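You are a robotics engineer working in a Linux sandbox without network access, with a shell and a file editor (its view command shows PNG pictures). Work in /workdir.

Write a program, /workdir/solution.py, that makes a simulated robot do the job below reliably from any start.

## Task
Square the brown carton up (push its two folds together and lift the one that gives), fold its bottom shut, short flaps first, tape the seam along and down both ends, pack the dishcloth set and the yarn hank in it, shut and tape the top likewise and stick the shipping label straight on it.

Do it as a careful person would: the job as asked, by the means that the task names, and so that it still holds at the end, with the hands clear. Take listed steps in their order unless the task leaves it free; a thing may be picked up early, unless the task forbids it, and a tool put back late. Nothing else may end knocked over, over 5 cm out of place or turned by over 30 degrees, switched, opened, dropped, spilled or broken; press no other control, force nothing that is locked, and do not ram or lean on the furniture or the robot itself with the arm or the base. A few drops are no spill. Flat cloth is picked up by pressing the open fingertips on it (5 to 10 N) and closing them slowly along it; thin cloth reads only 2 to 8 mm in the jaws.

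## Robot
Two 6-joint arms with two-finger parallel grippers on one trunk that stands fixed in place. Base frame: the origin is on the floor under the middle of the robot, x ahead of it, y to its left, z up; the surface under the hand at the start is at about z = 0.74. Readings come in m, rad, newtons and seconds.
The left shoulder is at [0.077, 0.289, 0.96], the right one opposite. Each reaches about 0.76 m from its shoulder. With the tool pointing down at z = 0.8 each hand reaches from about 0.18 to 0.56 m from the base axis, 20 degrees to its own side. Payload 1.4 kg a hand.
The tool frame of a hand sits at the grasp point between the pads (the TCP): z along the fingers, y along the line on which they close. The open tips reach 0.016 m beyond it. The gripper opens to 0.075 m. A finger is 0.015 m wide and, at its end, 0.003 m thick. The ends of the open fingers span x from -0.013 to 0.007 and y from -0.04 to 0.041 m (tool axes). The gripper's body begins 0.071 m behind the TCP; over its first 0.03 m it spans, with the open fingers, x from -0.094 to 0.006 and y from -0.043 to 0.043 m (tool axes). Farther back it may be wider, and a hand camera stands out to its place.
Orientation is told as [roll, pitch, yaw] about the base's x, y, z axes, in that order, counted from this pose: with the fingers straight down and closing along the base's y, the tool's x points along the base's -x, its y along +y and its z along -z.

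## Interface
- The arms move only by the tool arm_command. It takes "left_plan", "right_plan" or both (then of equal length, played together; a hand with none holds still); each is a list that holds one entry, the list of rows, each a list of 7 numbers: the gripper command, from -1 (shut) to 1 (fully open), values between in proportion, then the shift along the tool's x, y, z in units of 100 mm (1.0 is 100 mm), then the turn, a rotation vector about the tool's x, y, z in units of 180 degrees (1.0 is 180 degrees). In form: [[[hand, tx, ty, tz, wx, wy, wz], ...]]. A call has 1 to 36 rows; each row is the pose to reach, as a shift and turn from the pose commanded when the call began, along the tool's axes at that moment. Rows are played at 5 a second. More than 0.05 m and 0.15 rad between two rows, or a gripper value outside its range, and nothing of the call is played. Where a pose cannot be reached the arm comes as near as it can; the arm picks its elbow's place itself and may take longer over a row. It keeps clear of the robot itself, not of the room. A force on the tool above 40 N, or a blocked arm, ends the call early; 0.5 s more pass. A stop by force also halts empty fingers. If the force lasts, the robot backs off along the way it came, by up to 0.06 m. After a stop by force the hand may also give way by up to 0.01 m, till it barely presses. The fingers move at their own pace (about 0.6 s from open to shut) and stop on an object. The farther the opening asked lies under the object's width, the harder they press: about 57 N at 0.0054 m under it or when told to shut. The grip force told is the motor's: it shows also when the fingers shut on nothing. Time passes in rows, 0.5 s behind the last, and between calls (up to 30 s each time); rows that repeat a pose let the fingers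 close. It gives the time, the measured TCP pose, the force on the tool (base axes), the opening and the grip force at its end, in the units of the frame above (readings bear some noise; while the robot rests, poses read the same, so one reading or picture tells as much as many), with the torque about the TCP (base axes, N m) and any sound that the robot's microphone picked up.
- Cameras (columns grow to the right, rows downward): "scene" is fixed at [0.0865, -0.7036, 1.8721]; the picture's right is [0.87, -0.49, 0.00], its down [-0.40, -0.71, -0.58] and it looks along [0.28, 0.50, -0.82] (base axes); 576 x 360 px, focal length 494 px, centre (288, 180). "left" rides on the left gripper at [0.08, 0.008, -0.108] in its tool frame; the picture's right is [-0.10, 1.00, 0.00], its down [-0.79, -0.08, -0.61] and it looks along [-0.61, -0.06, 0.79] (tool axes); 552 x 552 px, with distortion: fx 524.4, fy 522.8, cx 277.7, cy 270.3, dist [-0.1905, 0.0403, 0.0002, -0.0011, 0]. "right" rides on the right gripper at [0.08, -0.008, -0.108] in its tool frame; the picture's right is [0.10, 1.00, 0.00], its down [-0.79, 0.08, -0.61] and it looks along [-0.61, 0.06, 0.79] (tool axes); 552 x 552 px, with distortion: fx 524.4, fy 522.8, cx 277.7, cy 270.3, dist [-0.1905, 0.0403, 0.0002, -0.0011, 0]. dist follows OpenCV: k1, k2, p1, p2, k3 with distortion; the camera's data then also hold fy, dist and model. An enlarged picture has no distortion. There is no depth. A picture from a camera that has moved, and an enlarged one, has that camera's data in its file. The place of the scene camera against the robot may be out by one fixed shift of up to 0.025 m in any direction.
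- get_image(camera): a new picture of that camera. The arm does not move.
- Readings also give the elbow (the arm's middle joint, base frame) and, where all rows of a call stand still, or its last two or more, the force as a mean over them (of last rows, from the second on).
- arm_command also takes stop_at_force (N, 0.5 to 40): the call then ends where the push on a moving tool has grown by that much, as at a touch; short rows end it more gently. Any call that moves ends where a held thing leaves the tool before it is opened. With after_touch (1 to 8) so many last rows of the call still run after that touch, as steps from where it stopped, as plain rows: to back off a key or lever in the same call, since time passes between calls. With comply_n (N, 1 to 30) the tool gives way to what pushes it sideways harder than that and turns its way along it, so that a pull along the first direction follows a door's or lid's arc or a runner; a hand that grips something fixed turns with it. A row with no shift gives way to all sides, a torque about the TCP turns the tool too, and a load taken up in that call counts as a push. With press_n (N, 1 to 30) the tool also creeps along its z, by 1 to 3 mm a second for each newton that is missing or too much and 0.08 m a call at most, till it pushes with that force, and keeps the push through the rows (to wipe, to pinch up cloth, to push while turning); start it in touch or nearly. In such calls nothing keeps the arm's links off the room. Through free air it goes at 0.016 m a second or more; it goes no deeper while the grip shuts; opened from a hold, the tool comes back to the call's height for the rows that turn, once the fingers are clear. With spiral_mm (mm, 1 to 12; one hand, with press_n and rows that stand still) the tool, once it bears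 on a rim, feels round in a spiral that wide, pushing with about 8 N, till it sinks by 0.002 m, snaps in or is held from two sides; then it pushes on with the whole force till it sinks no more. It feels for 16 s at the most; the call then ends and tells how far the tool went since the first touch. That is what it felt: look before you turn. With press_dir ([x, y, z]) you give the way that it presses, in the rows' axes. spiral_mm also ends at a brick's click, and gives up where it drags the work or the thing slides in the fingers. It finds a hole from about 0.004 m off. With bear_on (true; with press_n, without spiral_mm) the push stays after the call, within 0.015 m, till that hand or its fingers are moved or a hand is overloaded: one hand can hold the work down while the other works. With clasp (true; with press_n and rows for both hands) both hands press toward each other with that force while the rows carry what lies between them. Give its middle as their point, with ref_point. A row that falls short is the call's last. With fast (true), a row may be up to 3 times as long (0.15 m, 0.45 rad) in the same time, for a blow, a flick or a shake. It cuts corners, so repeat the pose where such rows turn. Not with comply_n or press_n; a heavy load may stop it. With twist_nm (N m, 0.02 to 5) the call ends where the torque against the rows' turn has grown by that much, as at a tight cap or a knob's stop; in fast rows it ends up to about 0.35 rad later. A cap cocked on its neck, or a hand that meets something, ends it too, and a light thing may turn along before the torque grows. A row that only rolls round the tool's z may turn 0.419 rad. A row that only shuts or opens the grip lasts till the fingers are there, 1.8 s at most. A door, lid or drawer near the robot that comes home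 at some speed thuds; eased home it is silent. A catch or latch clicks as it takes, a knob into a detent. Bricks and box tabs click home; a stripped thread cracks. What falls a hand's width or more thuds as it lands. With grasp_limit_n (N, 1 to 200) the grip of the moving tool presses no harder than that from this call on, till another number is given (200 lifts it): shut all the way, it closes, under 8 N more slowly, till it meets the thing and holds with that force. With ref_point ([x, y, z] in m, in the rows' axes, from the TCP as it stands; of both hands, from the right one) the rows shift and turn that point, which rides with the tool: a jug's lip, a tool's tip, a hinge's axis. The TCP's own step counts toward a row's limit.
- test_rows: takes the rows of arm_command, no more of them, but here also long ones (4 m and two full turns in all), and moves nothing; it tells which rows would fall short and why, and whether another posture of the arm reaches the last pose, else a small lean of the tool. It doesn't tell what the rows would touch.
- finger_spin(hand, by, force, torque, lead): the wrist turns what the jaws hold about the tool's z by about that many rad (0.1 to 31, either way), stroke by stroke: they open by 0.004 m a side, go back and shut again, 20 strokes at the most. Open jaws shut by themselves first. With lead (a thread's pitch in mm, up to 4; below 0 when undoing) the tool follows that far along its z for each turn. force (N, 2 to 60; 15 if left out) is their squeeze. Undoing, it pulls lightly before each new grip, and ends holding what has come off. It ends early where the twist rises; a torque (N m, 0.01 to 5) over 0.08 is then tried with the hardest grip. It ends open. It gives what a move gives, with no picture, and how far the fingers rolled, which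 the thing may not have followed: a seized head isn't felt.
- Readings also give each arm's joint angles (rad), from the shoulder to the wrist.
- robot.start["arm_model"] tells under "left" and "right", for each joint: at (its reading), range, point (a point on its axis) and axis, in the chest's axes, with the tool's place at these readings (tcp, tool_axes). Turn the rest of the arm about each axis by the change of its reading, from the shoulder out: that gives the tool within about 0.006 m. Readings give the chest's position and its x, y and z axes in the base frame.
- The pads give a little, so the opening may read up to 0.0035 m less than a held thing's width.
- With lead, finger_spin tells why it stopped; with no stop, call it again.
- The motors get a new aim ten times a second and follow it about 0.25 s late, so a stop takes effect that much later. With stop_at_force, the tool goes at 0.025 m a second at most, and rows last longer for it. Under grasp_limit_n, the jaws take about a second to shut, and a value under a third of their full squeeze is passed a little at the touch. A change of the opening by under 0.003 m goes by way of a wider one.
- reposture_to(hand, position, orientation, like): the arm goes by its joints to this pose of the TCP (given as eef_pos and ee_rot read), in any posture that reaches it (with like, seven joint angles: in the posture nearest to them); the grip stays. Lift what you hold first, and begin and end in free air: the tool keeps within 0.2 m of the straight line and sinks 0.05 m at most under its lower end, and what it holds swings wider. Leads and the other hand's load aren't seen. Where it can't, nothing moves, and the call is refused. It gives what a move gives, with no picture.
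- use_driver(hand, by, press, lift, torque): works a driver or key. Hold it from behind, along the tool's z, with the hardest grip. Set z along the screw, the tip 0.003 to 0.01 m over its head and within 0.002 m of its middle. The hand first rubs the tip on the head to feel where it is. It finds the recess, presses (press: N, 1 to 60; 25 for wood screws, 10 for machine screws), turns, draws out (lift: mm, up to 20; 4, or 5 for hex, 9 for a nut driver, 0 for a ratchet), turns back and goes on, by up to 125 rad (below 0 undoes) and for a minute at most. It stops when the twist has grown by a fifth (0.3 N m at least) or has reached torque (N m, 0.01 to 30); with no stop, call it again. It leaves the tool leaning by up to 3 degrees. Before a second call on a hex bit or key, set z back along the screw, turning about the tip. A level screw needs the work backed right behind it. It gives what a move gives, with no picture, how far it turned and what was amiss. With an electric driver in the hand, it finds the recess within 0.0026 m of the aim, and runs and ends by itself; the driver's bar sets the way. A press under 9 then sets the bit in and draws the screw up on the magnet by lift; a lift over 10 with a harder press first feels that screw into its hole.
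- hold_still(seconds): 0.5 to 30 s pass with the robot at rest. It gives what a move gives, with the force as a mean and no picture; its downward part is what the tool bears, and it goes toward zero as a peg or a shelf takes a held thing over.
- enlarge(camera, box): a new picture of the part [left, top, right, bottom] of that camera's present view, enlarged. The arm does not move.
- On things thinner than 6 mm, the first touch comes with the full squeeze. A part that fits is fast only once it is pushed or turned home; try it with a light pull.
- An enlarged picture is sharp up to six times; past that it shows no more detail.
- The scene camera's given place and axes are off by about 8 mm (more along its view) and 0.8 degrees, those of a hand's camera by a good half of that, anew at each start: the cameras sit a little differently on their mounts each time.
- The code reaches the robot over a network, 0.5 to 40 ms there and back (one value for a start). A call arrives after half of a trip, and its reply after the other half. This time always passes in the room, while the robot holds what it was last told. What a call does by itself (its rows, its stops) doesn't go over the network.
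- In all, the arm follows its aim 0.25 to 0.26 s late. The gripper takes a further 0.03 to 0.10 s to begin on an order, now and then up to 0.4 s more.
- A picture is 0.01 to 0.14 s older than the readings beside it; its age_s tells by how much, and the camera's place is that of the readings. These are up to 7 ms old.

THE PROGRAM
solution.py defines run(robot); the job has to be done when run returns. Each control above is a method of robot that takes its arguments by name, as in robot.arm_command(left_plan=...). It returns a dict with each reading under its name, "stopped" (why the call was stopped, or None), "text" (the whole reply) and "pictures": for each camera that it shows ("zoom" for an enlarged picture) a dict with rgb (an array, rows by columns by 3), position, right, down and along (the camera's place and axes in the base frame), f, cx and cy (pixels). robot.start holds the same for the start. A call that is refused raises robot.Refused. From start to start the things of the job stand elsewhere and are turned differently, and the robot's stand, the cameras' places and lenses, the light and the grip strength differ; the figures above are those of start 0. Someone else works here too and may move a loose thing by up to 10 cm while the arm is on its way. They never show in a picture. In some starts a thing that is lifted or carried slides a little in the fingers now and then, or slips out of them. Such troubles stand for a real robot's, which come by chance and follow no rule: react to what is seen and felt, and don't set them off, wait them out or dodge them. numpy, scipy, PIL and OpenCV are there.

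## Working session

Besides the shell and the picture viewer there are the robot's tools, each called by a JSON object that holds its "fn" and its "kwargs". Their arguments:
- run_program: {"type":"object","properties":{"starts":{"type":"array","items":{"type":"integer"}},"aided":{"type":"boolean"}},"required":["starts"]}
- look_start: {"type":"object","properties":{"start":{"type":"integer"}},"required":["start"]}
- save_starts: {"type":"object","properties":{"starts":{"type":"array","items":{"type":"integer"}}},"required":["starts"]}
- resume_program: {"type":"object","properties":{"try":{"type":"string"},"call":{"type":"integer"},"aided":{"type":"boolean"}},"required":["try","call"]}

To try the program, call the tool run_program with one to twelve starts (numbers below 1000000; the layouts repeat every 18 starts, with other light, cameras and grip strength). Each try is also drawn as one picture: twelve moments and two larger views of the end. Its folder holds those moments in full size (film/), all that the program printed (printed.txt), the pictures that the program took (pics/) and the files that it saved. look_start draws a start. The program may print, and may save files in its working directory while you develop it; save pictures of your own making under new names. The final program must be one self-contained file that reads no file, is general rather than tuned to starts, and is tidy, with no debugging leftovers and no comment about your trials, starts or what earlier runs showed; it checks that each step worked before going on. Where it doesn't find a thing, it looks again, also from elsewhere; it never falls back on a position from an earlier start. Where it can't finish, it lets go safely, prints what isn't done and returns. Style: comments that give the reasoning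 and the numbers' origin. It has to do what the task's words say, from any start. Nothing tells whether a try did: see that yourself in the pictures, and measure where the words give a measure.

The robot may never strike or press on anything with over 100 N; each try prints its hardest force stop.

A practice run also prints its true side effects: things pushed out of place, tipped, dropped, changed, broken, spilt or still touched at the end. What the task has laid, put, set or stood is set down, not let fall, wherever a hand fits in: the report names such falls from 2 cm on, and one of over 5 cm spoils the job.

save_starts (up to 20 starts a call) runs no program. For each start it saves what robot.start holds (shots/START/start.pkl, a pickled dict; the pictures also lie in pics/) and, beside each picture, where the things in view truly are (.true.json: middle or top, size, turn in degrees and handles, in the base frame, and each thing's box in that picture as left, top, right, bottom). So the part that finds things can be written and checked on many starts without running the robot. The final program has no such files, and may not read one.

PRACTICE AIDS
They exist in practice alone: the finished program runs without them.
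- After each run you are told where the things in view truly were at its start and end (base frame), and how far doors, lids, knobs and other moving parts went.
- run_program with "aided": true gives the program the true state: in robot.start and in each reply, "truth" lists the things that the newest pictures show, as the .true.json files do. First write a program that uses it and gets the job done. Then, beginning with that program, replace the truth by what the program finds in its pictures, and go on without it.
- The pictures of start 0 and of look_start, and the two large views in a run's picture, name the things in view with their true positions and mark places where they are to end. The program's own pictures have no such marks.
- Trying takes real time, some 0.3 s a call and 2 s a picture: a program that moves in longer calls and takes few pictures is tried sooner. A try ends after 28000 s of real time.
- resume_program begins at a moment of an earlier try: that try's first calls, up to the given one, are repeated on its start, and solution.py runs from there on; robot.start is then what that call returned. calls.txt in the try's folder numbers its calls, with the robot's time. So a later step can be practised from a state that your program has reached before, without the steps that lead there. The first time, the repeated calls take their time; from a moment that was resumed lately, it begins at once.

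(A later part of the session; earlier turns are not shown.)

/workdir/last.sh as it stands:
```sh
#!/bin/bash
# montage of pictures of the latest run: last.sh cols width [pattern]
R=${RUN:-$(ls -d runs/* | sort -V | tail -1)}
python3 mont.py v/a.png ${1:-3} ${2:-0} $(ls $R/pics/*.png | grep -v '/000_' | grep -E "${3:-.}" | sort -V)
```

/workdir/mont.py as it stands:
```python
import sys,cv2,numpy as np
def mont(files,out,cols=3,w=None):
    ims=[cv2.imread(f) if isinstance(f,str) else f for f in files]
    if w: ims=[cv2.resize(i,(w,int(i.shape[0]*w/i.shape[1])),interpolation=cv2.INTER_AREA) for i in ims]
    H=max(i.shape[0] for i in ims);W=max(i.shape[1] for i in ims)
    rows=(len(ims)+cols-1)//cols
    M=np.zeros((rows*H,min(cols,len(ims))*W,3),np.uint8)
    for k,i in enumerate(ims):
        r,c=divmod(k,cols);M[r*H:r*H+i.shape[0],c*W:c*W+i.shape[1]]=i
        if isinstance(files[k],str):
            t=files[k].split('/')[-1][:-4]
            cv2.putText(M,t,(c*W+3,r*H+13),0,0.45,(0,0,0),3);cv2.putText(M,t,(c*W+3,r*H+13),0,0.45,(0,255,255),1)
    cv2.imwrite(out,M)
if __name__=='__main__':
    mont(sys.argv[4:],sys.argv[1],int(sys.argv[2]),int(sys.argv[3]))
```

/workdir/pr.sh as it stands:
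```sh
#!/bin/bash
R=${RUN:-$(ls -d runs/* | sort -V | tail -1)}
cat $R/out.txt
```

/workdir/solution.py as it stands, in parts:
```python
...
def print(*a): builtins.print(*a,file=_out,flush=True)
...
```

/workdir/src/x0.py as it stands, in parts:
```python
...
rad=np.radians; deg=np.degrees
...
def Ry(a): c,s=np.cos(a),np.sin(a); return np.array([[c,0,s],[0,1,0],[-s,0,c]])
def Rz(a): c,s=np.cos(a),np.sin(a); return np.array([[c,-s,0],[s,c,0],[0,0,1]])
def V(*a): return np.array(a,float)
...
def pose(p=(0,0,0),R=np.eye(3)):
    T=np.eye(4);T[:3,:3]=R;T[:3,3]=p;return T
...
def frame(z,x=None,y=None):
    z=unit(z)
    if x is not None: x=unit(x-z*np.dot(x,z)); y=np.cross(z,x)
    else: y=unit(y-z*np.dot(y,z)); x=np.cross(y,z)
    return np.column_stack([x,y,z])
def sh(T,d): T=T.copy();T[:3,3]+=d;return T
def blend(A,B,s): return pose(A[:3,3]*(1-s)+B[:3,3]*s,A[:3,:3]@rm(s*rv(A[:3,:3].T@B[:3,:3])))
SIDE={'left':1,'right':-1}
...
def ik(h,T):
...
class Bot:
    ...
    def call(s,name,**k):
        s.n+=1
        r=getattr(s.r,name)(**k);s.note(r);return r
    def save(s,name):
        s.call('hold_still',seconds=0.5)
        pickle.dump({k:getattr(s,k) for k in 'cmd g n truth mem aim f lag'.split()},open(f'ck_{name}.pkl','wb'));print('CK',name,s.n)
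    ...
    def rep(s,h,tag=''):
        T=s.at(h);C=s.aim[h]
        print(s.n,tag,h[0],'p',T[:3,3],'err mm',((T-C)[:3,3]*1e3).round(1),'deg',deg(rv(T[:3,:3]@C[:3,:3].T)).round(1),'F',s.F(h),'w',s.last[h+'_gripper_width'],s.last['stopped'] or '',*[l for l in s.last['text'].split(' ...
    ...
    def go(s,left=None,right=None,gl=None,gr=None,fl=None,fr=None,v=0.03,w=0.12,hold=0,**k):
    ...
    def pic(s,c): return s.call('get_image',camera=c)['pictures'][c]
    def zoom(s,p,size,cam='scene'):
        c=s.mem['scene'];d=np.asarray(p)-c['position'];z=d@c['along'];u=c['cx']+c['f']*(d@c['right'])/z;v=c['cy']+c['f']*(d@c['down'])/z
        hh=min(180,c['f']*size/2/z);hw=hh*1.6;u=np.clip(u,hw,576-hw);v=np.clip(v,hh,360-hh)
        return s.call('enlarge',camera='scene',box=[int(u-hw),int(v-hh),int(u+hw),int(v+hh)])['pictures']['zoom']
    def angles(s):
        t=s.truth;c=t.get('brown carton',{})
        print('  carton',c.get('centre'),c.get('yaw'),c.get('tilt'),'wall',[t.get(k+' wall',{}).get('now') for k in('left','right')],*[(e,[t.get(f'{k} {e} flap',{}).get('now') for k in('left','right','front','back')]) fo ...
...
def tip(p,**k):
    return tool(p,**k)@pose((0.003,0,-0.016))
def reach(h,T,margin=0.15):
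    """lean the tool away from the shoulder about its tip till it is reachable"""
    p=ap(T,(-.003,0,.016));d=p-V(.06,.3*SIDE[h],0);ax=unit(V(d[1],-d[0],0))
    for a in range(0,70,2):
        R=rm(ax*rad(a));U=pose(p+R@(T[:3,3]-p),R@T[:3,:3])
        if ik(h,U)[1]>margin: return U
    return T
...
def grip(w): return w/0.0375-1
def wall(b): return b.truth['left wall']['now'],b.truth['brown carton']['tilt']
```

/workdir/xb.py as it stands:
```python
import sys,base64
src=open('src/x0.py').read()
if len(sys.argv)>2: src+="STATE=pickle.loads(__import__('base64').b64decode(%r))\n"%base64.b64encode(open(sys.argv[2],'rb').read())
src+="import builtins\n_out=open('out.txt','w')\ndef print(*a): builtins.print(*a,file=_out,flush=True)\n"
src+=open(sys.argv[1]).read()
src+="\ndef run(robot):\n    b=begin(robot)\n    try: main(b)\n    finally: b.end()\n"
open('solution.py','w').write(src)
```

```bash
cd /workdir && ./pr.sh | cut -c1-200; ./last.sh 3 400
```

```text
0.0010153982450153958 0.0018364099750733925
6 (6, 2, (2.0, 0)) r p [ 0.4592 -0.0757  0.7667] err mm [-0.8  4.3  3.2] deg [ 0.1 -0.1  0. ] F [-3.3 -6.2  0.3] w 0.0455 
7 (14, 8, (2.0, 1)) r p [ 0.4493 -0.0747  0.7717] err mm [-10.7   4.   -7.4] deg [-0.4  2.2 -0. ] F [ -0.9 -10.6  -1.3] w 0.0459 
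8 (22, 8, (2.0, 1)) r p [ 0.4469 -0.0724  0.7751] err mm [-13.1   6.3  -4. ] deg [-0.4  2.9 -0.1] F [ -0.9 -17.7  -1.3] w 0.0465 
9 (22, 14, (2.0, 3)) r p [ 0.4396 -0.0712  0.7843] err mm [-20.4   4.5 -10.3] deg [-2.   4.1 -0. ] F [ -0.6 -16.5  -0.3] w 0.0465 
10 (18, 20, (2.0, 5)) r p [ 0.4423 -0.0713  0.7988] err mm [-17.7  -0.2 -10.8] deg [-2.3  4.2 -0.1] F [ -1.1 -14.8   0.4] w 0.0462 
```

```bash
cd /workdir
cat > exp/e8.py <<'E'
def main(b):
    C=pose((.463,.169,TZ));Rc=C[:3,:3]
    L=lambda y,z,r=50:C@tip((0,y,z),roll=-r)
    R=lambda y,z,r=0,d=0:reach('right',C@tip((0,y,z),roll=r)@pose((0,-.006,d)))
    def arc(a,r=-20,d=.012): a=rad(a);return R(-.11-.15*np.cos(a)-.002,.15*np.sin(a)+.005,r,d)
    b.zoom(C[:3,3]+V(0,0,.07),0.4)
    for a,r in ((100,-10),(112,-20)):
        b.go(right=arc(a,r),v=.01,fr=Rc@(0,2,-5));b.rep('right',(a,wall(b)))
    b.go(left=L(.19,.03,50));b.go(left=L(.25,.15,30));b.angles()
    for a in (120,130,140,148):
        b.go(right=arc(a,-30,.004),v=.01,fr=Rc@(0,1,-5));b.rep('right',(a,wall(b)));b.angles()
    b.zoom(C[:3,3]+V(0,0,.07),0.4)
    b.go(right=[arc(a,-20,0.004) for a in np.linspace(148,60,9)],v=.012);b.angles()
    b.zoom(C[:3,3]+V(0,0,.07),0.4);b.angles()
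    b.save('ov')
E
python3 xb.py exp/e8.py runs/014_start4/ck_sq.pkl
```

```text
(no output)
```

{"fn": "resume_program", "kwargs": {"try": "014_start4", "call": 14, "aided": true}}

```text
start 4: the program ran to its end; ended at 37 s after 13 calls; force stops 0; side effects: none; picture: runs/019_start4/film.png
truly, at the start (base frame, m): brown carton middle [0.463, 0.165, 0.742], turned -90.0 degrees; dishcloth set middle [0.412, 0.483, 0.765], turned -130.0 degrees; brown carton inside top [0.418, 0.165, 0.818], turned -90.0 degrees; yarn hank middle [0.565, 0.487, 0.766], turned -111.0 degrees; shipping label middle [0.588, -0.26, 0.815], turned -90.0 degrees; brown carton back bottom flap middle [0.374, 0.015, 0.751], turned to 0.0 degrees (shut 90.0, open 0.0); brown carton left bottom flap middle [0.378, 0.2, 0.748], turned to 0.0 degrees (shut 90.0, open 0.0); brown carton front bottom flap middle [0.374, 0.165, 0.742], turned to 0.0 degrees (shut 90.0, open 0.0); brown carton left wall middle [0.463, 0.2, 0.748], turned to 2.0 degrees (shut 90.0, open 0.0); brown carton back wall middle [0.463, 0.015, 0.751], turned to 178.0 degrees (shut 90.0, open 0.0); brown carton left top flap middle [0.548, 0.2, 0.748], turned to 0.0 degrees (shut 90.0, open 0.0); brown carton front top flap middle [0.552, 0.165, 0.742], turned to 0.0 degrees (shut 90.0, open 0.0); brown carton back top flap middle [0.552, 0.015, 0.751], turned to 0.0 degrees (shut 90.0, open 0.0); red tape gun middle [0.397, -0.284, 0.769], turned -80.0 degrees
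truly, at the end (base frame, m): brown carton middle [0.46, 0.405, 0.795], turned -93.0 degrees; dishcloth set middle [0.411, 0.49, 0.765], turned -132.0 degrees; brown carton inside top [0.414, 0.369, 0.862], turned -93.0 degrees; yarn hank middle [0.568, 0.511, 0.766], turned -112.0 degrees; shipping label middle [0.588, -0.26, 0.815], turned -90.0 degrees; brown carton left top flap middle [0.546, 0.422, 0.869], turned to 0.0 degrees (shut 90.0, open 0.0); brown carton left wall middle [0.462, 0.427, 0.869], turned to 41.5 degrees (shut 90.0, open 0.0); brown carton front top flap middle [0.549, 0.399, 0.796], turned to 0.7 degrees (shut 90.0, open 0.0); brown carton left bottom flap middle [0.377, 0.431, 0.869], turned to 0.0 degrees (shut 90.0, open 0.0); brown carton front bottom flap middle [0.372, 0.409, 0.796], turned to 1.4 degrees (shut 90.0, open 0.0); brown carton back top flap middle [0.541, 0.251, 0.83], turned to 0.0 degrees (shut 90.0, open 0.0); brown carton back wall middle [0.452, 0.256, 0.83], turned to 138.5 degrees (shut 90.0, open 0.0); brown carton back bottom flap middle [0.363, 0.261, 0.83], turned to 0.0 degrees (shut 90.0, open 0.0); label feeder middle [0.614, -0.26, 0.777], turned -90.0 degrees; red tape gun middle [0.397, -0.284, 0.769], turned -80.0 degrees; pattern card middle [0.838, 0.51, 0.88], turned -90.0 degrees
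truly, parts that move: brown carton back bottom flap turns from 90 (shut) to 0 (open) degrees: 0 at the start, 0 to 0 on the way, 0 at the end; brown carton left bottom flap turns from 90 (shut) to 0 (open) degrees: 0 at the start, 0 to 0 on the way, 0 at the end; brown carton front bottom flap turns from 90 (shut) to 0 (open) degrees: 0 at the start, 0 to 1.8 on the way, 1.4 at the end; brown carton left wall turns from 90 (shut) to 0 (open) degrees: 2 at the start, 2 to 112.8 on the way, 41.5 at the end; brown carton back wall turns from 90 (shut) to 0 (open) degrees: 178 at the start, 67.2 to 178 on the way, 138.5 at the end; brown carton left top flap turns from 90 (shut) to 0 (open) degrees: 0 at the start, 0 to 0 on the way, 0 at the end; brown carton front top flap turns from 90 (shut) to 0 (open) degrees: 0 at the start, 0 to 0.7 on the way, 0.7 at the end; brown carton back top flap turns from 90 (shut) to 0 (open) degrees: 0 at the start, 0 to 0 on the way, 0 at the end
```

```bash
cd /workdir && ./pr.sh | cut -c1-200; ./last.sh 3 400
```

```text
16 (100, (98.0, 1)) r p [0.4475 0.0677 0.8852] err mm [ -7.1  -5.1 -10.5] deg [-2.1  1.7 -0. ] F [-0.6 -1.9  1.4] w 0.0 
17 (112, (112.8, 1)) r p [0.4431 0.0941 0.8665] err mm [-10.1  -8.  -21.3] deg [-3.   2.7  0.4] F [-3.6 -5.5 -0.2] w 0.0 
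WARN unreachable left [-0.4421  1.1723  0.4095  1.8019  1.1019 -0.5002] -0.265870340138179
  carton [0.468, 0.301, 0.768] -96.0 13 wall [66.5, 66.5] ('bottom', [0.0, -0.0, 1.8, 0.0]) ('top', [0.0, -0.0, 0.6, 0.0])
20 (120, (63.9, 15)) r p [0.4388 0.1147 0.8568] err mm [-13.   -9.4 -29.4] deg [-3.5  3.8  0.6] F [-0.4 -2.4  0.3] w 0.0 
  carton [0.468, 0.327, 0.772] -96.0 15 wall [63.9, 63.9] ('bottom', [0.0, -0.0, 1.8, 0.0]) ('top', [0.0, -0.0, 0.6, 0.0])
21 (130, (61.3, 19)) r p [0.4403 0.1389 0.8457] err mm [-11.4  -6.1 -25.4] deg [-2.8  3.2  0.8] F [1.2 0.8 0.8] w 0.0 
  carton [0.466, 0.361, 0.779] -95.0 19 wall [61.3, 61.3] ('bottom', [0.0, -0.0, 1.7, 0.0]) ('top', [0.0, -0.0, 0.7, 0.0])
22 (140, (53.3, 25)) r p [0.4358 0.15   0.8165] err mm [-15.5 -12.7 -35.6] deg [-4.2  4.1  0.9] F [1.6 1.2 0.2] w 0.0 
  carton [0.464, 0.388, 0.789] -95.0 25 wall [53.3, 53.3] ('bottom', [0.0, -0.0, 1.7, 0.0]) ('top', [0.0, 0.1, 0.7, 0.0])
23 (148, (50.7, 27)) r p [0.4365 0.1604 0.8036] err mm [-14.9 -14.4 -31.6] deg [-4.1  3.7  0.8] F [-2.5 -4.4 -0.2] w 0.0 
  carton [0.461, 0.403, 0.793] -94.0 27 wall [50.7, 50.7] ('bottom', [0.0, -0.0, 1.6, 0.0]) ('top', [0.0, 0.4, 0.7, 0.0])
  carton [0.46, 0.405, 0.795] -93.0 29 wall [41.5, 50.7] ('bottom', [0.0, -0.0, 1.4, 0.0]) ('top', [0.0, 0.4, 0.7, 0.0])
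  carton [0.46, 0.405, 0.795] -93.0 29 wall [41.5, 50.7] ('bottom', [0.0, -0.0, 1.4, 0.0]) ('top', [0.0, 0.4, 0.7, 0.0])
CK ov 27
```

```bash
cd /workdir && cat > exp/e8.py <<'E'
def main(b):
    C=pose((.463,.169,TZ));Rc=C[:3,:3];g=.05
    L=lambda y,z,r=50:C@tip((0,y,z),roll=-r)
    R=lambda y,z,r=0:reach('right',C@tip((0,y,z),roll=r))
    def arc(a): a=rad(a);return R(-.11-.15*np.cos(a)-.004,.15*np.sin(a)-.005)
    def hook(a,up=0,out=0): a=rad(a);return reach('right',C@tip((0,-.115-.15*np.cos(a)-out,.15*np.sin(a)+.007-.025+up),roll=30)@pose((0,g/2,0)))
    b.zoom(C[:3,3]+V(0,0,.07),0.4)
    b.go(right=[arc(a) for a in np.linspace(90,25,6)],v=.012);b.angles()
    b.go(right=[sh(arc(25),V(0,-.02,0)),hook(30,.07,.02)]);b.go(gr=grip(g))
    b.go(right=hook(30,0,.015),v=.012,fr=(0,0,-1));b.angles()
    for a in (35,50,70,90,100,112):
        b.go(right=hook(a),v=.01,fr=Rc@(0,3,-1 if a<95 else -6));b.rep('right',(a,wall(b)))
    b.go(left=L(.19,.04,55));b.angles();b.go(left=L(.30,.13,45));b.angles()
    for a in (120,130,140,148):
        b.go(right=hook(a),v=.01,fr=Rc@(0,0,-4));b.rep('right',(a,wall(b)));b.angles()
    b.zoom(C[:3,3]+V(0,0,.07),0.4)
    b.go(right=[hook(a,.005) for a in np.linspace(148,88,7)],v=.012);b.angles()
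    b.go(right=hook(88,.06,.03));b.angles()
    b.zoom(C[:3,3]+V(0,0,.07),0.4);b.call('hold_still',seconds=5);b.angles()
    b.save('ov')
E
python3 xb.py exp/e8.py runs/014_start4/ck_sq.pkl
```

```text
(no output)
```

{"fn": "resume_program", "kwargs": {"try": "014_start4", "call": 14, "aided": true}}

```text
start 4: the program ran to its end; ended at 57 s after 23 calls; force stops 0; side effects: none; picture: runs/020_start4/film.png
truly, at the start (base frame, m): brown carton middle [0.463, 0.165, 0.742], turned -90.0 degrees; dishcloth set middle [0.412, 0.483, 0.765], turned -130.0 degrees; brown carton inside top [0.418, 0.165, 0.818], turned -90.0 degrees; yarn hank middle [0.565, 0.487, 0.766], turned -111.0 degrees; shipping label middle [0.588, -0.26, 0.815], turned -90.0 degrees; brown carton back bottom flap middle [0.374, 0.015, 0.751], turned to 0.0 degrees (shut 90.0, open 0.0); brown carton left bottom flap middle [0.378, 0.2, 0.748], turned to 0.0 degrees (shut 90.0, open 0.0); brown carton front bottom flap middle [0.374, 0.165, 0.742], turned to 0.0 degrees (shut 90.0, open 0.0); brown carton left wall middle [0.463, 0.2, 0.748], turned to 2.0 degrees (shut 90.0, open 0.0); brown carton back wall middle [0.463, 0.015, 0.751], turned to 178.0 degrees (shut 90.0, open 0.0); brown carton left top flap middle [0.548, 0.2, 0.748], turned to 0.0 degrees (shut 90.0, open 0.0); brown carton front top flap middle [0.552, 0.165, 0.742], turned to 0.0 degrees (shut 90.0, open 0.0); brown carton back top flap middle [0.552, 0.015, 0.751], turned to 0.0 degrees (shut 90.0, open 0.0); red tape gun middle [0.397, -0.284, 0.769], turned -80.0 degrees
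truly, at the end (base frame, m): brown carton middle [0.479, 0.226, 0.742], turned -89.0 degrees; dishcloth set middle [0.412, 0.483, 0.765], turned -130.0 degrees; yarn hank middle [0.576, 0.522, 0.766], turned -112.0 degrees; shipping label middle [0.588, -0.26, 0.815], turned -90.0 degrees; brown carton right wall middle [0.481, 0.113, 0.819], turned to 88.7 degrees (shut 90.0, open 0.0); brown carton right bottom flap middle [0.396, 0.111, 0.818], turned to -0.0 degrees (shut 90.0, open 0.0); brown carton left wall middle [0.478, 0.336, 0.819], turned to 88.7 degrees (shut 90.0, open 0.0); brown carton left top flap middle [0.563, 0.337, 0.819], turned to 1.2 degrees (shut 90.0, open 0.0); brown carton right top flap middle [0.566, 0.114, 0.818], turned to -0.0 degrees (shut 90.0, open 0.0); brown carton back wall middle [0.479, 0.223, 0.895], turned to 91.3 degrees (shut 90.0, open 0.0); brown carton back bottom flap middle [0.391, 0.222, 0.895], turned to 0.0 degrees (shut 90.0, open 0.0); brown carton left bottom flap middle [0.393, 0.335, 0.819], turned to 0.0 degrees (shut 90.0, open 0.0); brown carton back top flap middle [0.568, 0.224, 0.896], turned to -0.8 degrees (shut 90.0, open 0.0); brown carton front bottom flap middle [0.391, 0.225, 0.742], turned to 0.9 degrees (shut 90.0, open 0.0); pattern card middle [0.838, 0.51, 0.88], turned -90.0 degrees; label feeder middle [0.614, -0.26, 0.777], turned -90.0 degrees
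truly, parts that move: brown carton back bottom flap turns from 90 (shut) to 0 (open) degrees: 0 at the start, 0 to 0 on the way, 0 at the end; brown carton left bottom flap turns from 90 (shut) to 0 (open) degrees: 0 at the start, 0 to 0 on the way, 0 at the end; brown carton front bottom flap turns from 90 (shut) to 0 (open) degrees: 0 at the start, 0 to 0.9 on the way, 0.9 at the end; brown carton left wall turns from 90 (shut) to 0 (open) degrees: 2 at the start, 2 to 135 on the way, 88.7 at the end; brown carton back wall turns from 90 (shut) to 0 (open) degrees: 178 at the start, 45 to 178 on the way, 91.3 at the end; brown carton left top flap turns from 90 (shut) to 0 (open) degrees: 0 at the start, 0 to 5 on the way, 1.2 at the end; brown carton front top flap turns from 90 (shut) to 0 (open) degrees: 0 at the start, 0 to 0.2 on the way, 0.2 at the end; brown carton back top flap turns from 90 (shut) to 0 (open) degrees: 0 at the start, -0.9 to 0 on the way, -0.8 at the end
```

```bash
cd /workdir && ./pr.sh | cut -c1-200; ./last.sh 3 400
```

```text
  carton [0.465, 0.164, 0.742] -90.0 0 wall [23.8, 23.8] ('bottom', [0.0, -0.0, 0.1, 0.0]) ('top', [0.0, -0.0, 0.2, 0.0])
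  carton [0.465, 0.163, 0.742] -90.0 0 wall [23.8, 23.8] ('bottom', [0.0, -0.0, 0.1, 0.0]) ('top', [0.0, -0.0, 0.2, 0.0])
20 (35, (31.4, 0)) r p [ 0.4565 -0.0533  0.8324] err mm [-3.5  1.9 -2. ] deg [-0.3  0.5  0.2] F [-4.4 -2.8  0.8] w 0.0502 
21 (50, (47.7, 0)) r p [ 0.4574 -0.026   0.8632] err mm [-2.6  2.8 -0.1] deg [0.3 0.5 0.3] F [-4.2 -3.3  1.9] w 0.0502 
22 (70, (67.3, 0)) r p [0.4575 0.0162 0.8919] err mm [-2.5 -0.1  2.6] deg [0.5 0.4 0.1] F [-3.5 -4.8  0.8] w 0.0512 
23 (90, (94.9, 0)) r p [0.4565 0.0724 0.902 ] err mm [-3.1  5.1  3.9] deg [ 0.6 -0.1 -0.1] F [-5.6 -5.6  0.1] w 0.0502 
24 (100, (108.6, 1)) r p [0.4565 0.0989 0.8936] err mm [-2.5  6.2 -1.6] deg [-0.  -0.9  0.4] F [2.3 0.5 3.4] w 0.0502 
25 (112, (123.8, 2)) r p [0.4537 0.1198 0.8783] err mm [-4.7 -2.4 -7.6] deg [-1.5  0.7 -0.1] F [ 0.3 -3.   3.7] w 0.0498 
WARN unreachable left [-0.4387  1.4305  0.5762  1.6801  0.7354 -0.6857] -0.14411964277767098
  carton [0.462, 0.16, 0.742] -90.0 0 wall [125.8, 125.8] ('bottom', [0.0, -0.0, 0.9, 0.0]) ('top', [1.3, -0.0, 0.2, -0.9])
WARN unreachable left [-0.591   1.3849  0.2402  2.0248  0.9432 -0.7592] -0.48881498500787757
  carton [0.462, 0.16, 0.742] -90.0 0 wall [125.9, 125.9] ('bottom', [0.0, -0.0, 0.9, 0.0]) ('top', [1.3, -0.0, 0.2, -0.8])
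28 (120, (131.9, 0)) r p [0.4526 0.1331 0.8617] err mm [ -5.6  -7.5 -14.6] deg [-2.5  1.4 -0.2] F [-3.8 -2.3  3.1] w 0.0498 
  carton [0.462, 0.16, 0.742] -90.0 0 wall [131.9, 131.9] ('bottom', [0.0, -0.0, 0.9, 0.0]) ('top', [1.3, -0.0, 0.2, -0.8])
29 (130, (135.0, 0)) r p [0.457  0.1547 0.8566] err mm [-1.  -7.  -4.3] deg [-1.8  0.4 -0.6] F [-2.1 -3.3  4.2] w 0.0498 
  carton [0.467, 0.179, 0.742] -90.0 0 wall [135.0, 135.0] ('bottom', [0.0, -0.0, 0.9, 0.0]) ('top', [1.3, -0.0, 0.2, -0.8])
30 (140, (135.0, 0)) r p [0.4637 0.178  0.8558] err mm [ 5.9 -1.8 13.8] deg [ 0.4 -1.2 -0.7] F [-3.4 -4.8  6.5] w 0.0495 
  carton [0.474, 0.205, 0.742] -90.0 0 wall [135.0, 135.0] ('bottom', [0.0, -0.0, 0.9, 0.0]) ('top', [1.3, -0.0, 0.2, -0.8])
31 (148, (135.0, 0)) r p [0.4686 0.196  0.8545] err mm [11.   4.2 29.8] deg [ 3.  -2.6 -0.6] F [-0.5 -2.5  8.8] w 0.0495 
  carton [0.481, 0.227, 0.742] -89.0 0 wall [135.0, 135.0] ('bottom', [0.0, -0.0, 0.9, 0.0]) ('top', [1.3, -0.0, 0.2, -0.8])
  carton [0.479, 0.226, 0.742] -89.0 0 wall [88.8, 88.8] ('bottom', [0.0, -0.0, 0.9, 0.0]) ('top', [1.2, -0.0, 0.2, -0.8])
  carton [0.479, 0.226, 0.742] -89.0 0 wall [88.7, 88.7] ('bottom', [0.0, -0.0, 0.9, 0.0]) ('top', [1.2, -0.0, 0.2, -0.8])
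  carton [0.479, 0.226, 0.742] -89.0 0 wall [88.7, 88.7] ('bottom', [0.0, -0.0, 0.9, 0.0]) ('top', [1.2, -0.0, 0.2, -0.8])
CK ov 37
```

```bash
cd /workdir
cat >> src/x0.py <<'E'
def side(h,p,rho=55,phi=0,sx=-1):
    """tip at p, fingers leaning inward by rho, closing along x, swung about y by phi"""
    s=SIDE[h];d=V(np.sin(rad(phi)),0,-np.cos(rad(phi)));n=V(0,-s,0)
    z=n*np.sin(rad(rho))+d*np.cos(rad(rho));x=sx*(n*np.cos(rad(rho))-d*np.sin(rad(rho)))
    return pose(p,frame(z,x=x))@pose((.003,0,-.016))
def box(b):
    l,r=[V(*b.truth[k+' wall']['centre']) for k in SIDE];d=l-r
    return pose((*((l+r)/2)[:2],TZ),Rz(np.arctan2(-d[0],d[1])))
def both(b,f,force=None,**k):
    return b.go(f('left',1),f('right',-1),fl=None if force is None else force(1),fr=None if force is None else force(-1),**k)
def tumble(b,C,D,z0,z1,lo,hi,off=(0,0)):
    """lo/hi: half sizes"""
    def at(h,s,t,gap=0,up=0):
        a=t*np.pi/2;T=blend(C,D,t)@pose((0,0,z0*np.cos(a)+z1*np.sin(a)+up),Ry(a))
        return T@side(h,(off[0],s*(.113+gap),off[1]),60,56)
    both(b,lambda h,s:at(h,s,0,.03,.1),gl=grip(.06),gr=grip(.06))
    both(b,lambda h,s:[at(h,s,0,.03),at(h,s,0,.015)],v=.02)
    F=lambda s:C[:3,:3]@(0,-7*s,0)
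    both(b,lambda h,s:at(h,s,0),F,v=.005,hold=1);b.rep('left');b.rep('right');b.angles()
    both(b,lambda h,s:[at(h,s,t,0,.02) for t in np.linspace(0,1,10)],F,v=.015,w=.08);b.rep('left');b.rep('right');b.angles()
    both(b,lambda h,s:at(h,s,1,0,-.003),F,v=.005);b.angles()
    both(b,lambda h,s:[at(h,s,1,0,-.003),at(h,s,1,.04)],v=.01);b.angles()
E
cat > exp/e9.py <<'E'
def main(b):
    b.zoom((.47,.2,.8),0.5)
    C=box(b);D=pose((.40,.04,TZ))
    b.go(right=[sh(b.aim['right'],V(-.03,-.04,0))])
    tumble(b,C,D,.0768,.1255,0,0)
    both(b,lambda h,s:D@side(h,(0,s*.17,.23),50))
    b.zoom((.4,.04,.85),0.4);b.angles();b.pic('left');b.pic('right')
    b.save('inv')
    C=box(b);print(C)
    def short(h,s,a,r=.055): a=rad(a);return C@side(h,(0,s*(.113-r*np.sin(a)),.1725+.003+r*np.cos(a)),45)
    both(b,lambda h,s:short(h,s,-15))
    for a in (20,45,70,90,110,125):
        both(b,lambda h,s:short(h,s,a),v=.008);b.rep('left',a);b.angles()
    b.call('hold_still',seconds=3);b.angles()
    both(b,lambda h,s:[short(h,s,a) for a in(100,70,40)]+[sh(short(h,s,0),V(0,0,.04))],v=.015);b.angles()
    b.zoom((.4,.04,.85),0.4);b.angles()
    b.save('sh')
E
python3 xb.py exp/e9.py runs/020_start4/ck_ov.pkl
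```

```text
(no output)
```

{"fn": "resume_program", "kwargs": {"try": "020_start4", "call": 37, "aided": true}}

```text
start 4: the program ran to its end; ended at 94 s after 24 calls; force stops 0; side effects: none; picture: runs/021_start4/film.png
truly, at the start (base frame, m): brown carton middle [0.463, 0.165, 0.742], turned -90.0 degrees; dishcloth set middle [0.412, 0.483, 0.765], turned -130.0 degrees; brown carton inside top [0.418, 0.165, 0.818], turned -90.0 degrees; yarn hank middle [0.565, 0.487, 0.766], turned -111.0 degrees; shipping label middle [0.588, -0.26, 0.815], turned -90.0 degrees; brown carton back bottom flap middle [0.374, 0.015, 0.751], turned to 0.0 degrees (shut 90.0, open 0.0); brown carton left bottom flap middle [0.378, 0.2, 0.748], turned to 0.0 degrees (shut 90.0, open 0.0); brown carton front bottom flap middle [0.374, 0.165, 0.742], turned to 0.0 degrees (shut 90.0, open 0.0); brown carton left wall middle [0.463, 0.2, 0.748], turned to 2.0 degrees (shut 90.0, open 0.0); brown carton back wall middle [0.463, 0.015, 0.751], turned to 178.0 degrees (shut 90.0, open 0.0); brown carton left top flap middle [0.548, 0.2, 0.748], turned to 0.0 degrees (shut 90.0, open 0.0); brown carton front top flap middle [0.552, 0.165, 0.742], turned to 0.0 degrees (shut 90.0, open 0.0); brown carton back top flap middle [0.552, 0.015, 0.751], turned to 0.0 degrees (shut 90.0, open 0.0); red tape gun middle [0.397, -0.284, 0.769], turned -80.0 degrees
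truly, at the end (base frame, m): dishcloth set middle [0.458, 0.471, 0.765], turned -131.0 degrees; yarn hank middle [0.576, 0.522, 0.766], turned -112.0 degrees; shipping label middle [0.588, -0.26, 0.815], turned -90.0 degrees; brown carton back wall middle [0.433, 0.015, 0.881], turned to 115.1 degrees (shut 90.0, open 0.0); brown carton back bottom flap middle [0.345, 0.003, 0.882], turned to -0.8 degrees (shut 90.0, open 0.0); brown carton back top flap middle [0.521, 0.027, 0.882], turned to -0.8 degrees (shut 90.0, open 0.0); brown carton left wall middle [0.414, 0.157, 0.812], turned to 64.9 degrees (shut 90.0, open 0.0); brown carton right wall middle [0.444, -0.064, 0.811], turned to 64.9 degrees (shut 90.0, open 0.0); brown carton left bottom flap middle [0.33, 0.145, 0.812], turned to 1.4 degrees (shut 90.0, open 0.0); brown carton left top flap middle [0.498, 0.169, 0.813], turned to -1.2 degrees (shut 90.0, open 0.0); brown carton right bottom flap middle [0.36, -0.075, 0.811], turned to 1.4 degrees (shut 90.0, open 0.0); brown carton right top flap middle [0.528, -0.053, 0.811], turned to 0.0 degrees (shut 90.0, open 0.0); brown carton front bottom flap middle [0.337, 0.066, 0.742], turned to 1.0 degrees (shut 90.0, open 0.0); brown carton front top flap middle [0.513, 0.09, 0.743], turned to 1.2 degrees (shut 90.0, open 0.0); red tape gun middle [0.397, -0.284, 0.769], turned -80.0 degrees; label feeder middle [0.614, -0.26, 0.777], turned -90.0 degrees
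truly, parts that move: brown carton back bottom flap turns from 90 (shut) to 0 (open) degrees: 0 at the start, -1.4 to 0 on the way, -0.8 at the end; brown carton left bottom flap turns from 90 (shut) to 0 (open) degrees: 0 at the start, 0 to 2.9 on the way, 1.4 at the end; brown carton front bottom flap turns from 90 (shut) to 0 (open) degrees: 0 at the start, 0 to 1.3 on the way, 1 at the end; brown carton left wall turns from 90 (shut) to 0 (open) degrees: 2 at the start, 2 to 135 on the way, 64.9 at the end; brown carton back wall turns from 90 (shut) to 0 (open) degrees: 178 at the start, 45 to 178 on the way, 115.1 at the end; brown carton left top flap turns from 90 (shut) to 0 (open) degrees: 0 at the start, -3.8 to 5 on the way, -1.2 at the end; brown carton front top flap turns from 90 (shut) to 0 (open) degrees: 0 at the start, 0 to 8.1 on the way, 1.2 at the end; brown carton back top flap turns from 90 (shut) to 0 (open) degrees: 0 at the start, -0.9 to 0 on the way, -0.8 at the end
```

```bash
cd /workdir && ./pr.sh | cut -c1-200; ./last.sh 3 400
```

```text
WARN unreachable left [-0.5797  0.6321  1.6607  1.2382  0.307  -3.0195] -0.960476660557267
WARN unreachable left [-0.5448  0.8096  1.8156  0.8     0.2955 -2.9086] -0.8496489139745709
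WARN unreachable left [-0.5085  0.7637  1.9007  0.6427  0.2874 -2.7854] -0.7263884179971334
42  l p [0.4624 0.3598 0.8399] err mm [-10.9   7.   20.1] deg [-16.6  31.1  12.3] F [-6.4  6.6 19.9] w 0.0601 
42  r p [0.4806 0.0924 0.8257] err mm [ 3.9 -3.7  5.9] deg [ 0.5 -0.8 -1.5] F [ 0.1 -8.  -0.2] w 0.0597 
  carton [0.495, 0.221, 0.742] -91.0 0 wall [88.5, 88.5] ('bottom', [2.9, -0.0, 0.9, 0.0]) ('top', [1.2, -0.0, 0.2, -0.8])
WARN unreachable left [ 0.0234  0.8214  1.3401  1.5391  0.5108 -1.5311] -0.003060505319833151
43  l p [0.4057 0.167  0.9032] err mm [ 2.7 -1.4 13.2] deg [-1.2 -0.5  1.4] F [-2.4  6.7  4.6] w 0.0601 
43  r p [ 0.4044 -0.081   0.8993] err mm [1.4 7.4 9.3] deg [ 3.6 -1.  -0.1] F [-4.9 -4.9  0.8] w 0.0601 
  carton [0.384, 0.071, 0.809] -80.0 34 wall [64.8, 64.7] ('bottom', [1.5, 6.1, 1.3, -1.4]) ('top', [-2.5, -0.0, 7.5, -0.8])
  carton [0.384, 0.065, 0.799] -79.0 31 wall [67.6, 67.6] ('bottom', [1.5, 6.4, 1.3, -1.3]) ('top', [-3.8, 0.0, 8.1, -0.8])
WARN unreachable left [-0.0738  0.8971  1.3093  1.626   0.5679 -1.6847] -0.09002046250824658
  carton [0.424, 0.077, 0.742] -82.0 0 wall [73.8, 73.8] ('bottom', [1.4, 1.4, 1.0, -0.8]) ('top', [-1.2, 0.0, 1.2, -0.8])
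WARN unreachable left [-0.0734  0.7821  1.3824  1.5586  0.5896 -1.6741] -0.022620082485421467
  carton [0.424, 0.077, 0.742] -82.0 0 wall [73.8, 73.8] ('bottom', [1.4, 1.4, 1.0, -0.8]) ('top', [-1.2, 0.0, 1.2, -0.8])
CK inv 50
[[ 0.9903 -0.1389  0.      0.4275]
 [ 0.1389  0.9903  0.      0.0565]
 [ 0.      0.      1.      0.74  ]
 [ 0.      0.      0.      1.    ]]
52 20 l p [0.4118 0.1641 0.9761] err mm [-0.7  1.  -0.3] deg [-0.  -0.2 -0.1] F [0.9 1.  0.4] w 0.0604 
  carton [0.424, 0.077, 0.742] -82.0 0 wall [73.8, 73.8] ('bottom', [1.4, 1.4, 1.0, -0.8]) ('top', [-1.2, 0.0, 1.2, -0.8])
53 45 l p [0.4156 0.143  0.963 ] err mm [ 0.3 -0.2 -0.6] deg [0.1 0.  0.1] F [1.5 0.4 1.8] w 0.0604 
  carton [0.424, 0.077, 0.742] -82.0 0 wall [73.8, 73.8] ('bottom', [1.4, 1.4, 1.0, -0.8]) ('top', [-1.2, 0.0, 1.2, -0.8])
54 70 l p [0.4168 0.1303 0.9433] err mm [-0.3 -0.2 -0.2] deg [0.2 0.  0.1] F [-0.2  0.3  0.7] w 0.0604 
  carton [0.424, 0.077, 0.742] -82.0 0 wall [73.8, 73.8] ('bottom', [1.4, 1.4, 1.0, -0.8]) ('top', [-1.2, 0.0, 1.2, -0.8])
55 90 l p [0.4168 0.1267 0.9247] err mm [-0.8 -0.5  0. ] deg [ 0.1 -0.1  0.2] F [0.7 1.2 0.3] w 0.0604 
  carton [0.424, 0.077, 0.742] -82.0 0 wall [73.8, 73.8] ('bottom', [1.4, 1.4, 1.0, -0.8]) ('top', [-1.2, 0.0, 1.2, -0.8])
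56 110 l p [0.4173 0.1284 0.9088] err mm [ 0.2 -2.1  2.9] deg [-0.5 -0.1 -0.4] F [ 1.1 -0.4  2.2] w 0.0601 
  carton [0.424, 0.077, 0.742] -82.0 0 wall [72.8, 72.8] ('bottom', [1.4, 1.4, 1.0, -0.8]) ('top', [-1.2, 0.0, 1.2, -0.8])
57 125 l p [0.4182 0.1325 0.8979] err mm [ 2.  -4.6  4.8] deg [-1.5 -0.6 -0.3] F [ 0.5 -0.6  1.4] w 0.0604 
  carton [0.424, 0.077, 0.742] -82.0 0 wall [64.6, 64.6] ('bottom', [1.4, 1.4, 1.0, -0.8]) ('top', [-1.2, 0.0, 1.2, -0.8])
  carton [0.424, 0.077, 0.742] -82.0 0 wall [64.6, 64.6] ('bottom', [1.4, 1.4, 1.0, -0.8]) ('top', [-1.2, 0.0, 1.2, -0.8])
  carton [0.424, 0.077, 0.742] -82.0 0 wall [64.9, 64.9] ('bottom', [1.4, 1.4, 1.0, -0.8]) ('top', [-1.2, 0.0, 1.2, -0.8])
  carton [0.424, 0.077, 0.742] -82.0 0 wall [64.9, 64.9] ('bottom', [1.4, 1.4, 1.0, -0.8]) ('top', [-1.2, 0.0, 1.2, -0.8])
CK sh 61
```

View /workdir/v/a.png

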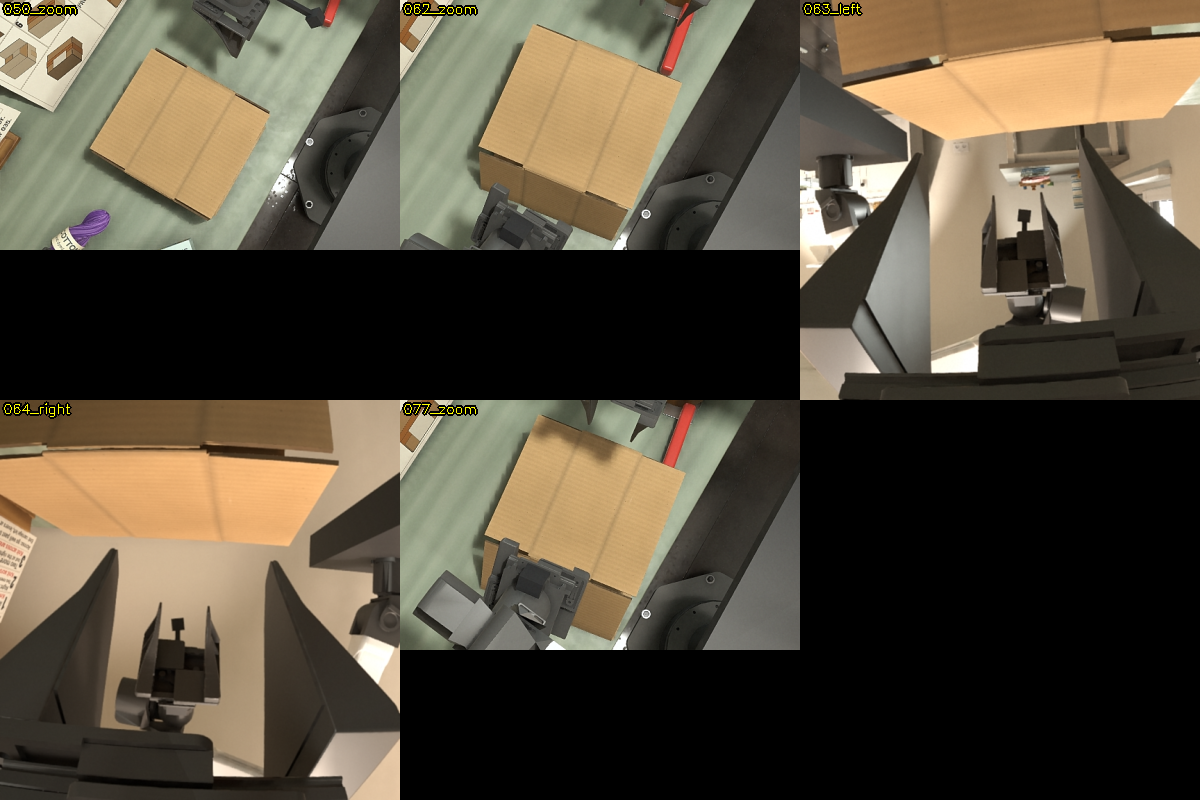

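```bash
cd /workdir && python3 - <<'E'
s=open('src/x0.py').read()
i=s.index('def tumble')
s=s[:i]+'''def tumble(b,C,D,z0,z1,turn=90,off=(0,0),sxs=(1,-1)):
    def B(t,up=0):
        a=t*rad(turn);return blend(C,D,t)@pose((0,0,z0*np.cos(a)+z1*abs(np.sin(a))+up),Ry(a))
    par={}
    for h,s in SIDE.items():
        c=[(min(ik(h,B(t,.02)@side(h,(off[0],s*g,off[1]),rho,phi,sx))[1] for t in (0,.5,1) for g in(.113,.145)),rho,phi,sx) for rho,sx in((55,1),(60,-1)) if sx in sxs for phi in range(-60,90,3)]
        par[h]=max(c);print(h,par[h])
    at=lambda h,s,t,gap=0,up=0:B(t,up)@side(h,(off[0],s*(.113+gap),off[1]),*par[h][1:])
    both(b,lambda h,s:at(h,s,0,.03,.07),gl=grip(.06),gr=grip(.06))
    both(b,lambda h,s:[at(h,s,0,.03),at(h,s,0,.015)],v=.02)
    F=lambda s:C[:3,:3]@(0,-7*s,0)
    both(b,lambda h,s:at(h,s,0),F,v=.005,hold=1);b.rep('left');b.rep('right');b.angles()
    both(b,lambda h,s:[at(h,s,t,0,.02) for t in np.linspace(0,1,10)],F,v=.015,w=.08);b.rep('left');b.rep('right');b.angles()
    both(b,lambda h,s:at(h,s,1,0,-.003),F,v=.005);b.angles()
    both(b,lambda h,s:[at(h,s,1,0,-.003),at(h,s,1,.035)],v=.01);b.angles()
'''
open('src/x0.py','w').write(s)
s=open('exp/e9.py').read()
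s=s.replace("    tumble(b,C,D,.0768,.1255,0,0)\n","    tumble(b,C,pose((.44,.05,TZ)),.0768,0,0,sxs=(1,))\n    tumble(b,box(b),D,.0768,.1255,sxs=(1,))\n    both(b,lambda h,s:D@side(h,(0,s*.2,.23),40,20,1))\n    both(b,lambda h,s:D@tip((0,s*.2,.23),pitch=20,roll=-40*s))\n")
s=s.replace("side(h,(0,s*.17,.23),50)","side(h,(0,s*.17,.23),50,10)")
open('exp/e9.py','w').write(s)
E
python3 xb.py exp/e9.py runs/020_start4/ck_ov.pkl
```

```text
(no output)
```

{"fn": "resume_program", "kwargs": {"try": "020_start4", "call": 37, "aided": true}}

```text
start 4: the program ran to its end; ended at 111 s after 32 calls; force stops 0; side effects: none; picture: runs/022_start4/film.png
truly, at the start (base frame, m): brown carton middle [0.463, 0.165, 0.742], turned -90.0 degrees; dishcloth set middle [0.412, 0.483, 0.765], turned -130.0 degrees; brown carton inside top [0.418, 0.165, 0.818], turned -90.0 degrees; yarn hank middle [0.565, 0.487, 0.766], turned -111.0 degrees; shipping label middle [0.588, -0.26, 0.815], turned -90.0 degrees; brown carton back bottom flap middle [0.374, 0.015, 0.751], turned to 0.0 degrees (shut 90.0, open 0.0); brown carton left bottom flap middle [0.378, 0.2, 0.748], turned to 0.0 degrees (shut 90.0, open 0.0); brown carton front bottom flap middle [0.374, 0.165, 0.742], turned to 0.0 degrees (shut 90.0, open 0.0); brown carton left wall middle [0.463, 0.2, 0.748], turned to 2.0 degrees (shut 90.0, open 0.0); brown carton back wall middle [0.463, 0.015, 0.751], turned to 178.0 degrees (shut 90.0, open 0.0); brown carton left top flap middle [0.548, 0.2, 0.748], turned to 0.0 degrees (shut 90.0, open 0.0); brown carton front top flap middle [0.552, 0.165, 0.742], turned to 0.0 degrees (shut 90.0, open 0.0); brown carton back top flap middle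 [0.552, 0.015, 0.751], turned to 0.0 degrees (shut 90.0, open 0.0); red tape gun middle [0.397, -0.284, 0.769], turned -80.0 degrees
truly, at the end (base frame, m): brown carton middle [0.327, 0.049, 0.866], turned -95.0 degrees; dishcloth set middle [0.412, 0.483, 0.765], turned -130.0 degrees; brown carton inside top [0.403, 0.043, 0.911], turned -95.0 degrees; yarn hank middle [0.576, 0.522, 0.766], turned -112.0 degrees; shipping label middle [0.588, -0.26, 0.815], turned -90.0 degrees; brown carton right bottom flap middle [0.397, -0.034, 0.929], turned to 65.8 degrees (shut 90.0, open 0.0); brown carton left bottom flap middle [0.409, 0.118, 0.926], turned to 69.7 degrees (shut 90.0, open 0.0); brown carton right wall middle [0.394, -0.069, 0.866], turned to 89.7 degrees (shut 90.0, open 0.0); brown carton left wall middle [0.413, 0.154, 0.866], turned to 89.7 degrees (shut 90.0, open 0.0); brown carton front bottom flap middle [0.327, 0.049, 0.955], turned to 0.9 degrees (shut 90.0, open 0.0); brown carton back bottom flap middle [0.48, 0.036, 0.955], turned to 0.0 degrees (shut 90.0, open 0.0); brown carton back wall middle [0.48, 0.036, 0.866], turned to 90.3 degrees (shut 90.0, open 0.0); brown carton left top flap middle [0.412, 0.153, 0.782], turned to 1.2 degrees (shut 90.0, open 0.0); brown carton front top flap middle [0.327, 0.049, 0.778], turned to -0.2 degrees (shut 90.0, open 0.0); brown carton back top flap middle [0.479, 0.036, 0.778], turned to 1.2 degrees (shut 90.0, open 0.0); red tape gun middle [0.397, -0.284, 0.769], turned -80.0 degrees
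truly, parts that move: brown carton back bottom flap turns from 90 (shut) to 0 (open) degrees: 0 at the start, 0 to 0 on the way, 0 at the end; brown carton left bottom flap turns from 90 (shut) to 0 (open) degrees: 0 at the start, 0 to 122.1 on the way, 69.7 at the end; brown carton front bottom flap turns from 90 (shut) to 0 (open) degrees: 0 at the start, 0 to 0.9 on the way, 0.9 at the end; brown carton left wall turns from 90 (shut) to 0 (open) degrees: 2 at the start, 2 to 94.5 on the way, 89.7 at the end; brown carton back wall turns from 90 (shut) to 0 (open) degrees: 178 at the start, 85.5 to 178 on the way, 90.3 at the end; brown carton left top flap turns from 90 (shut) to 0 (open) degrees: 0 at the start, 0 to 1.2 on the way, 1.2 at the end; brown carton front top flap turns from 90 (shut) to 0 (open) degrees: 0 at the start, -0.7 to 1.3 on the way, -0.2 at the end; brown carton back top flap turns from 90 (shut) to 0 (open) degrees: 0 at the start, -0.8 to 1.7 on the way, 1.2 at the end
```

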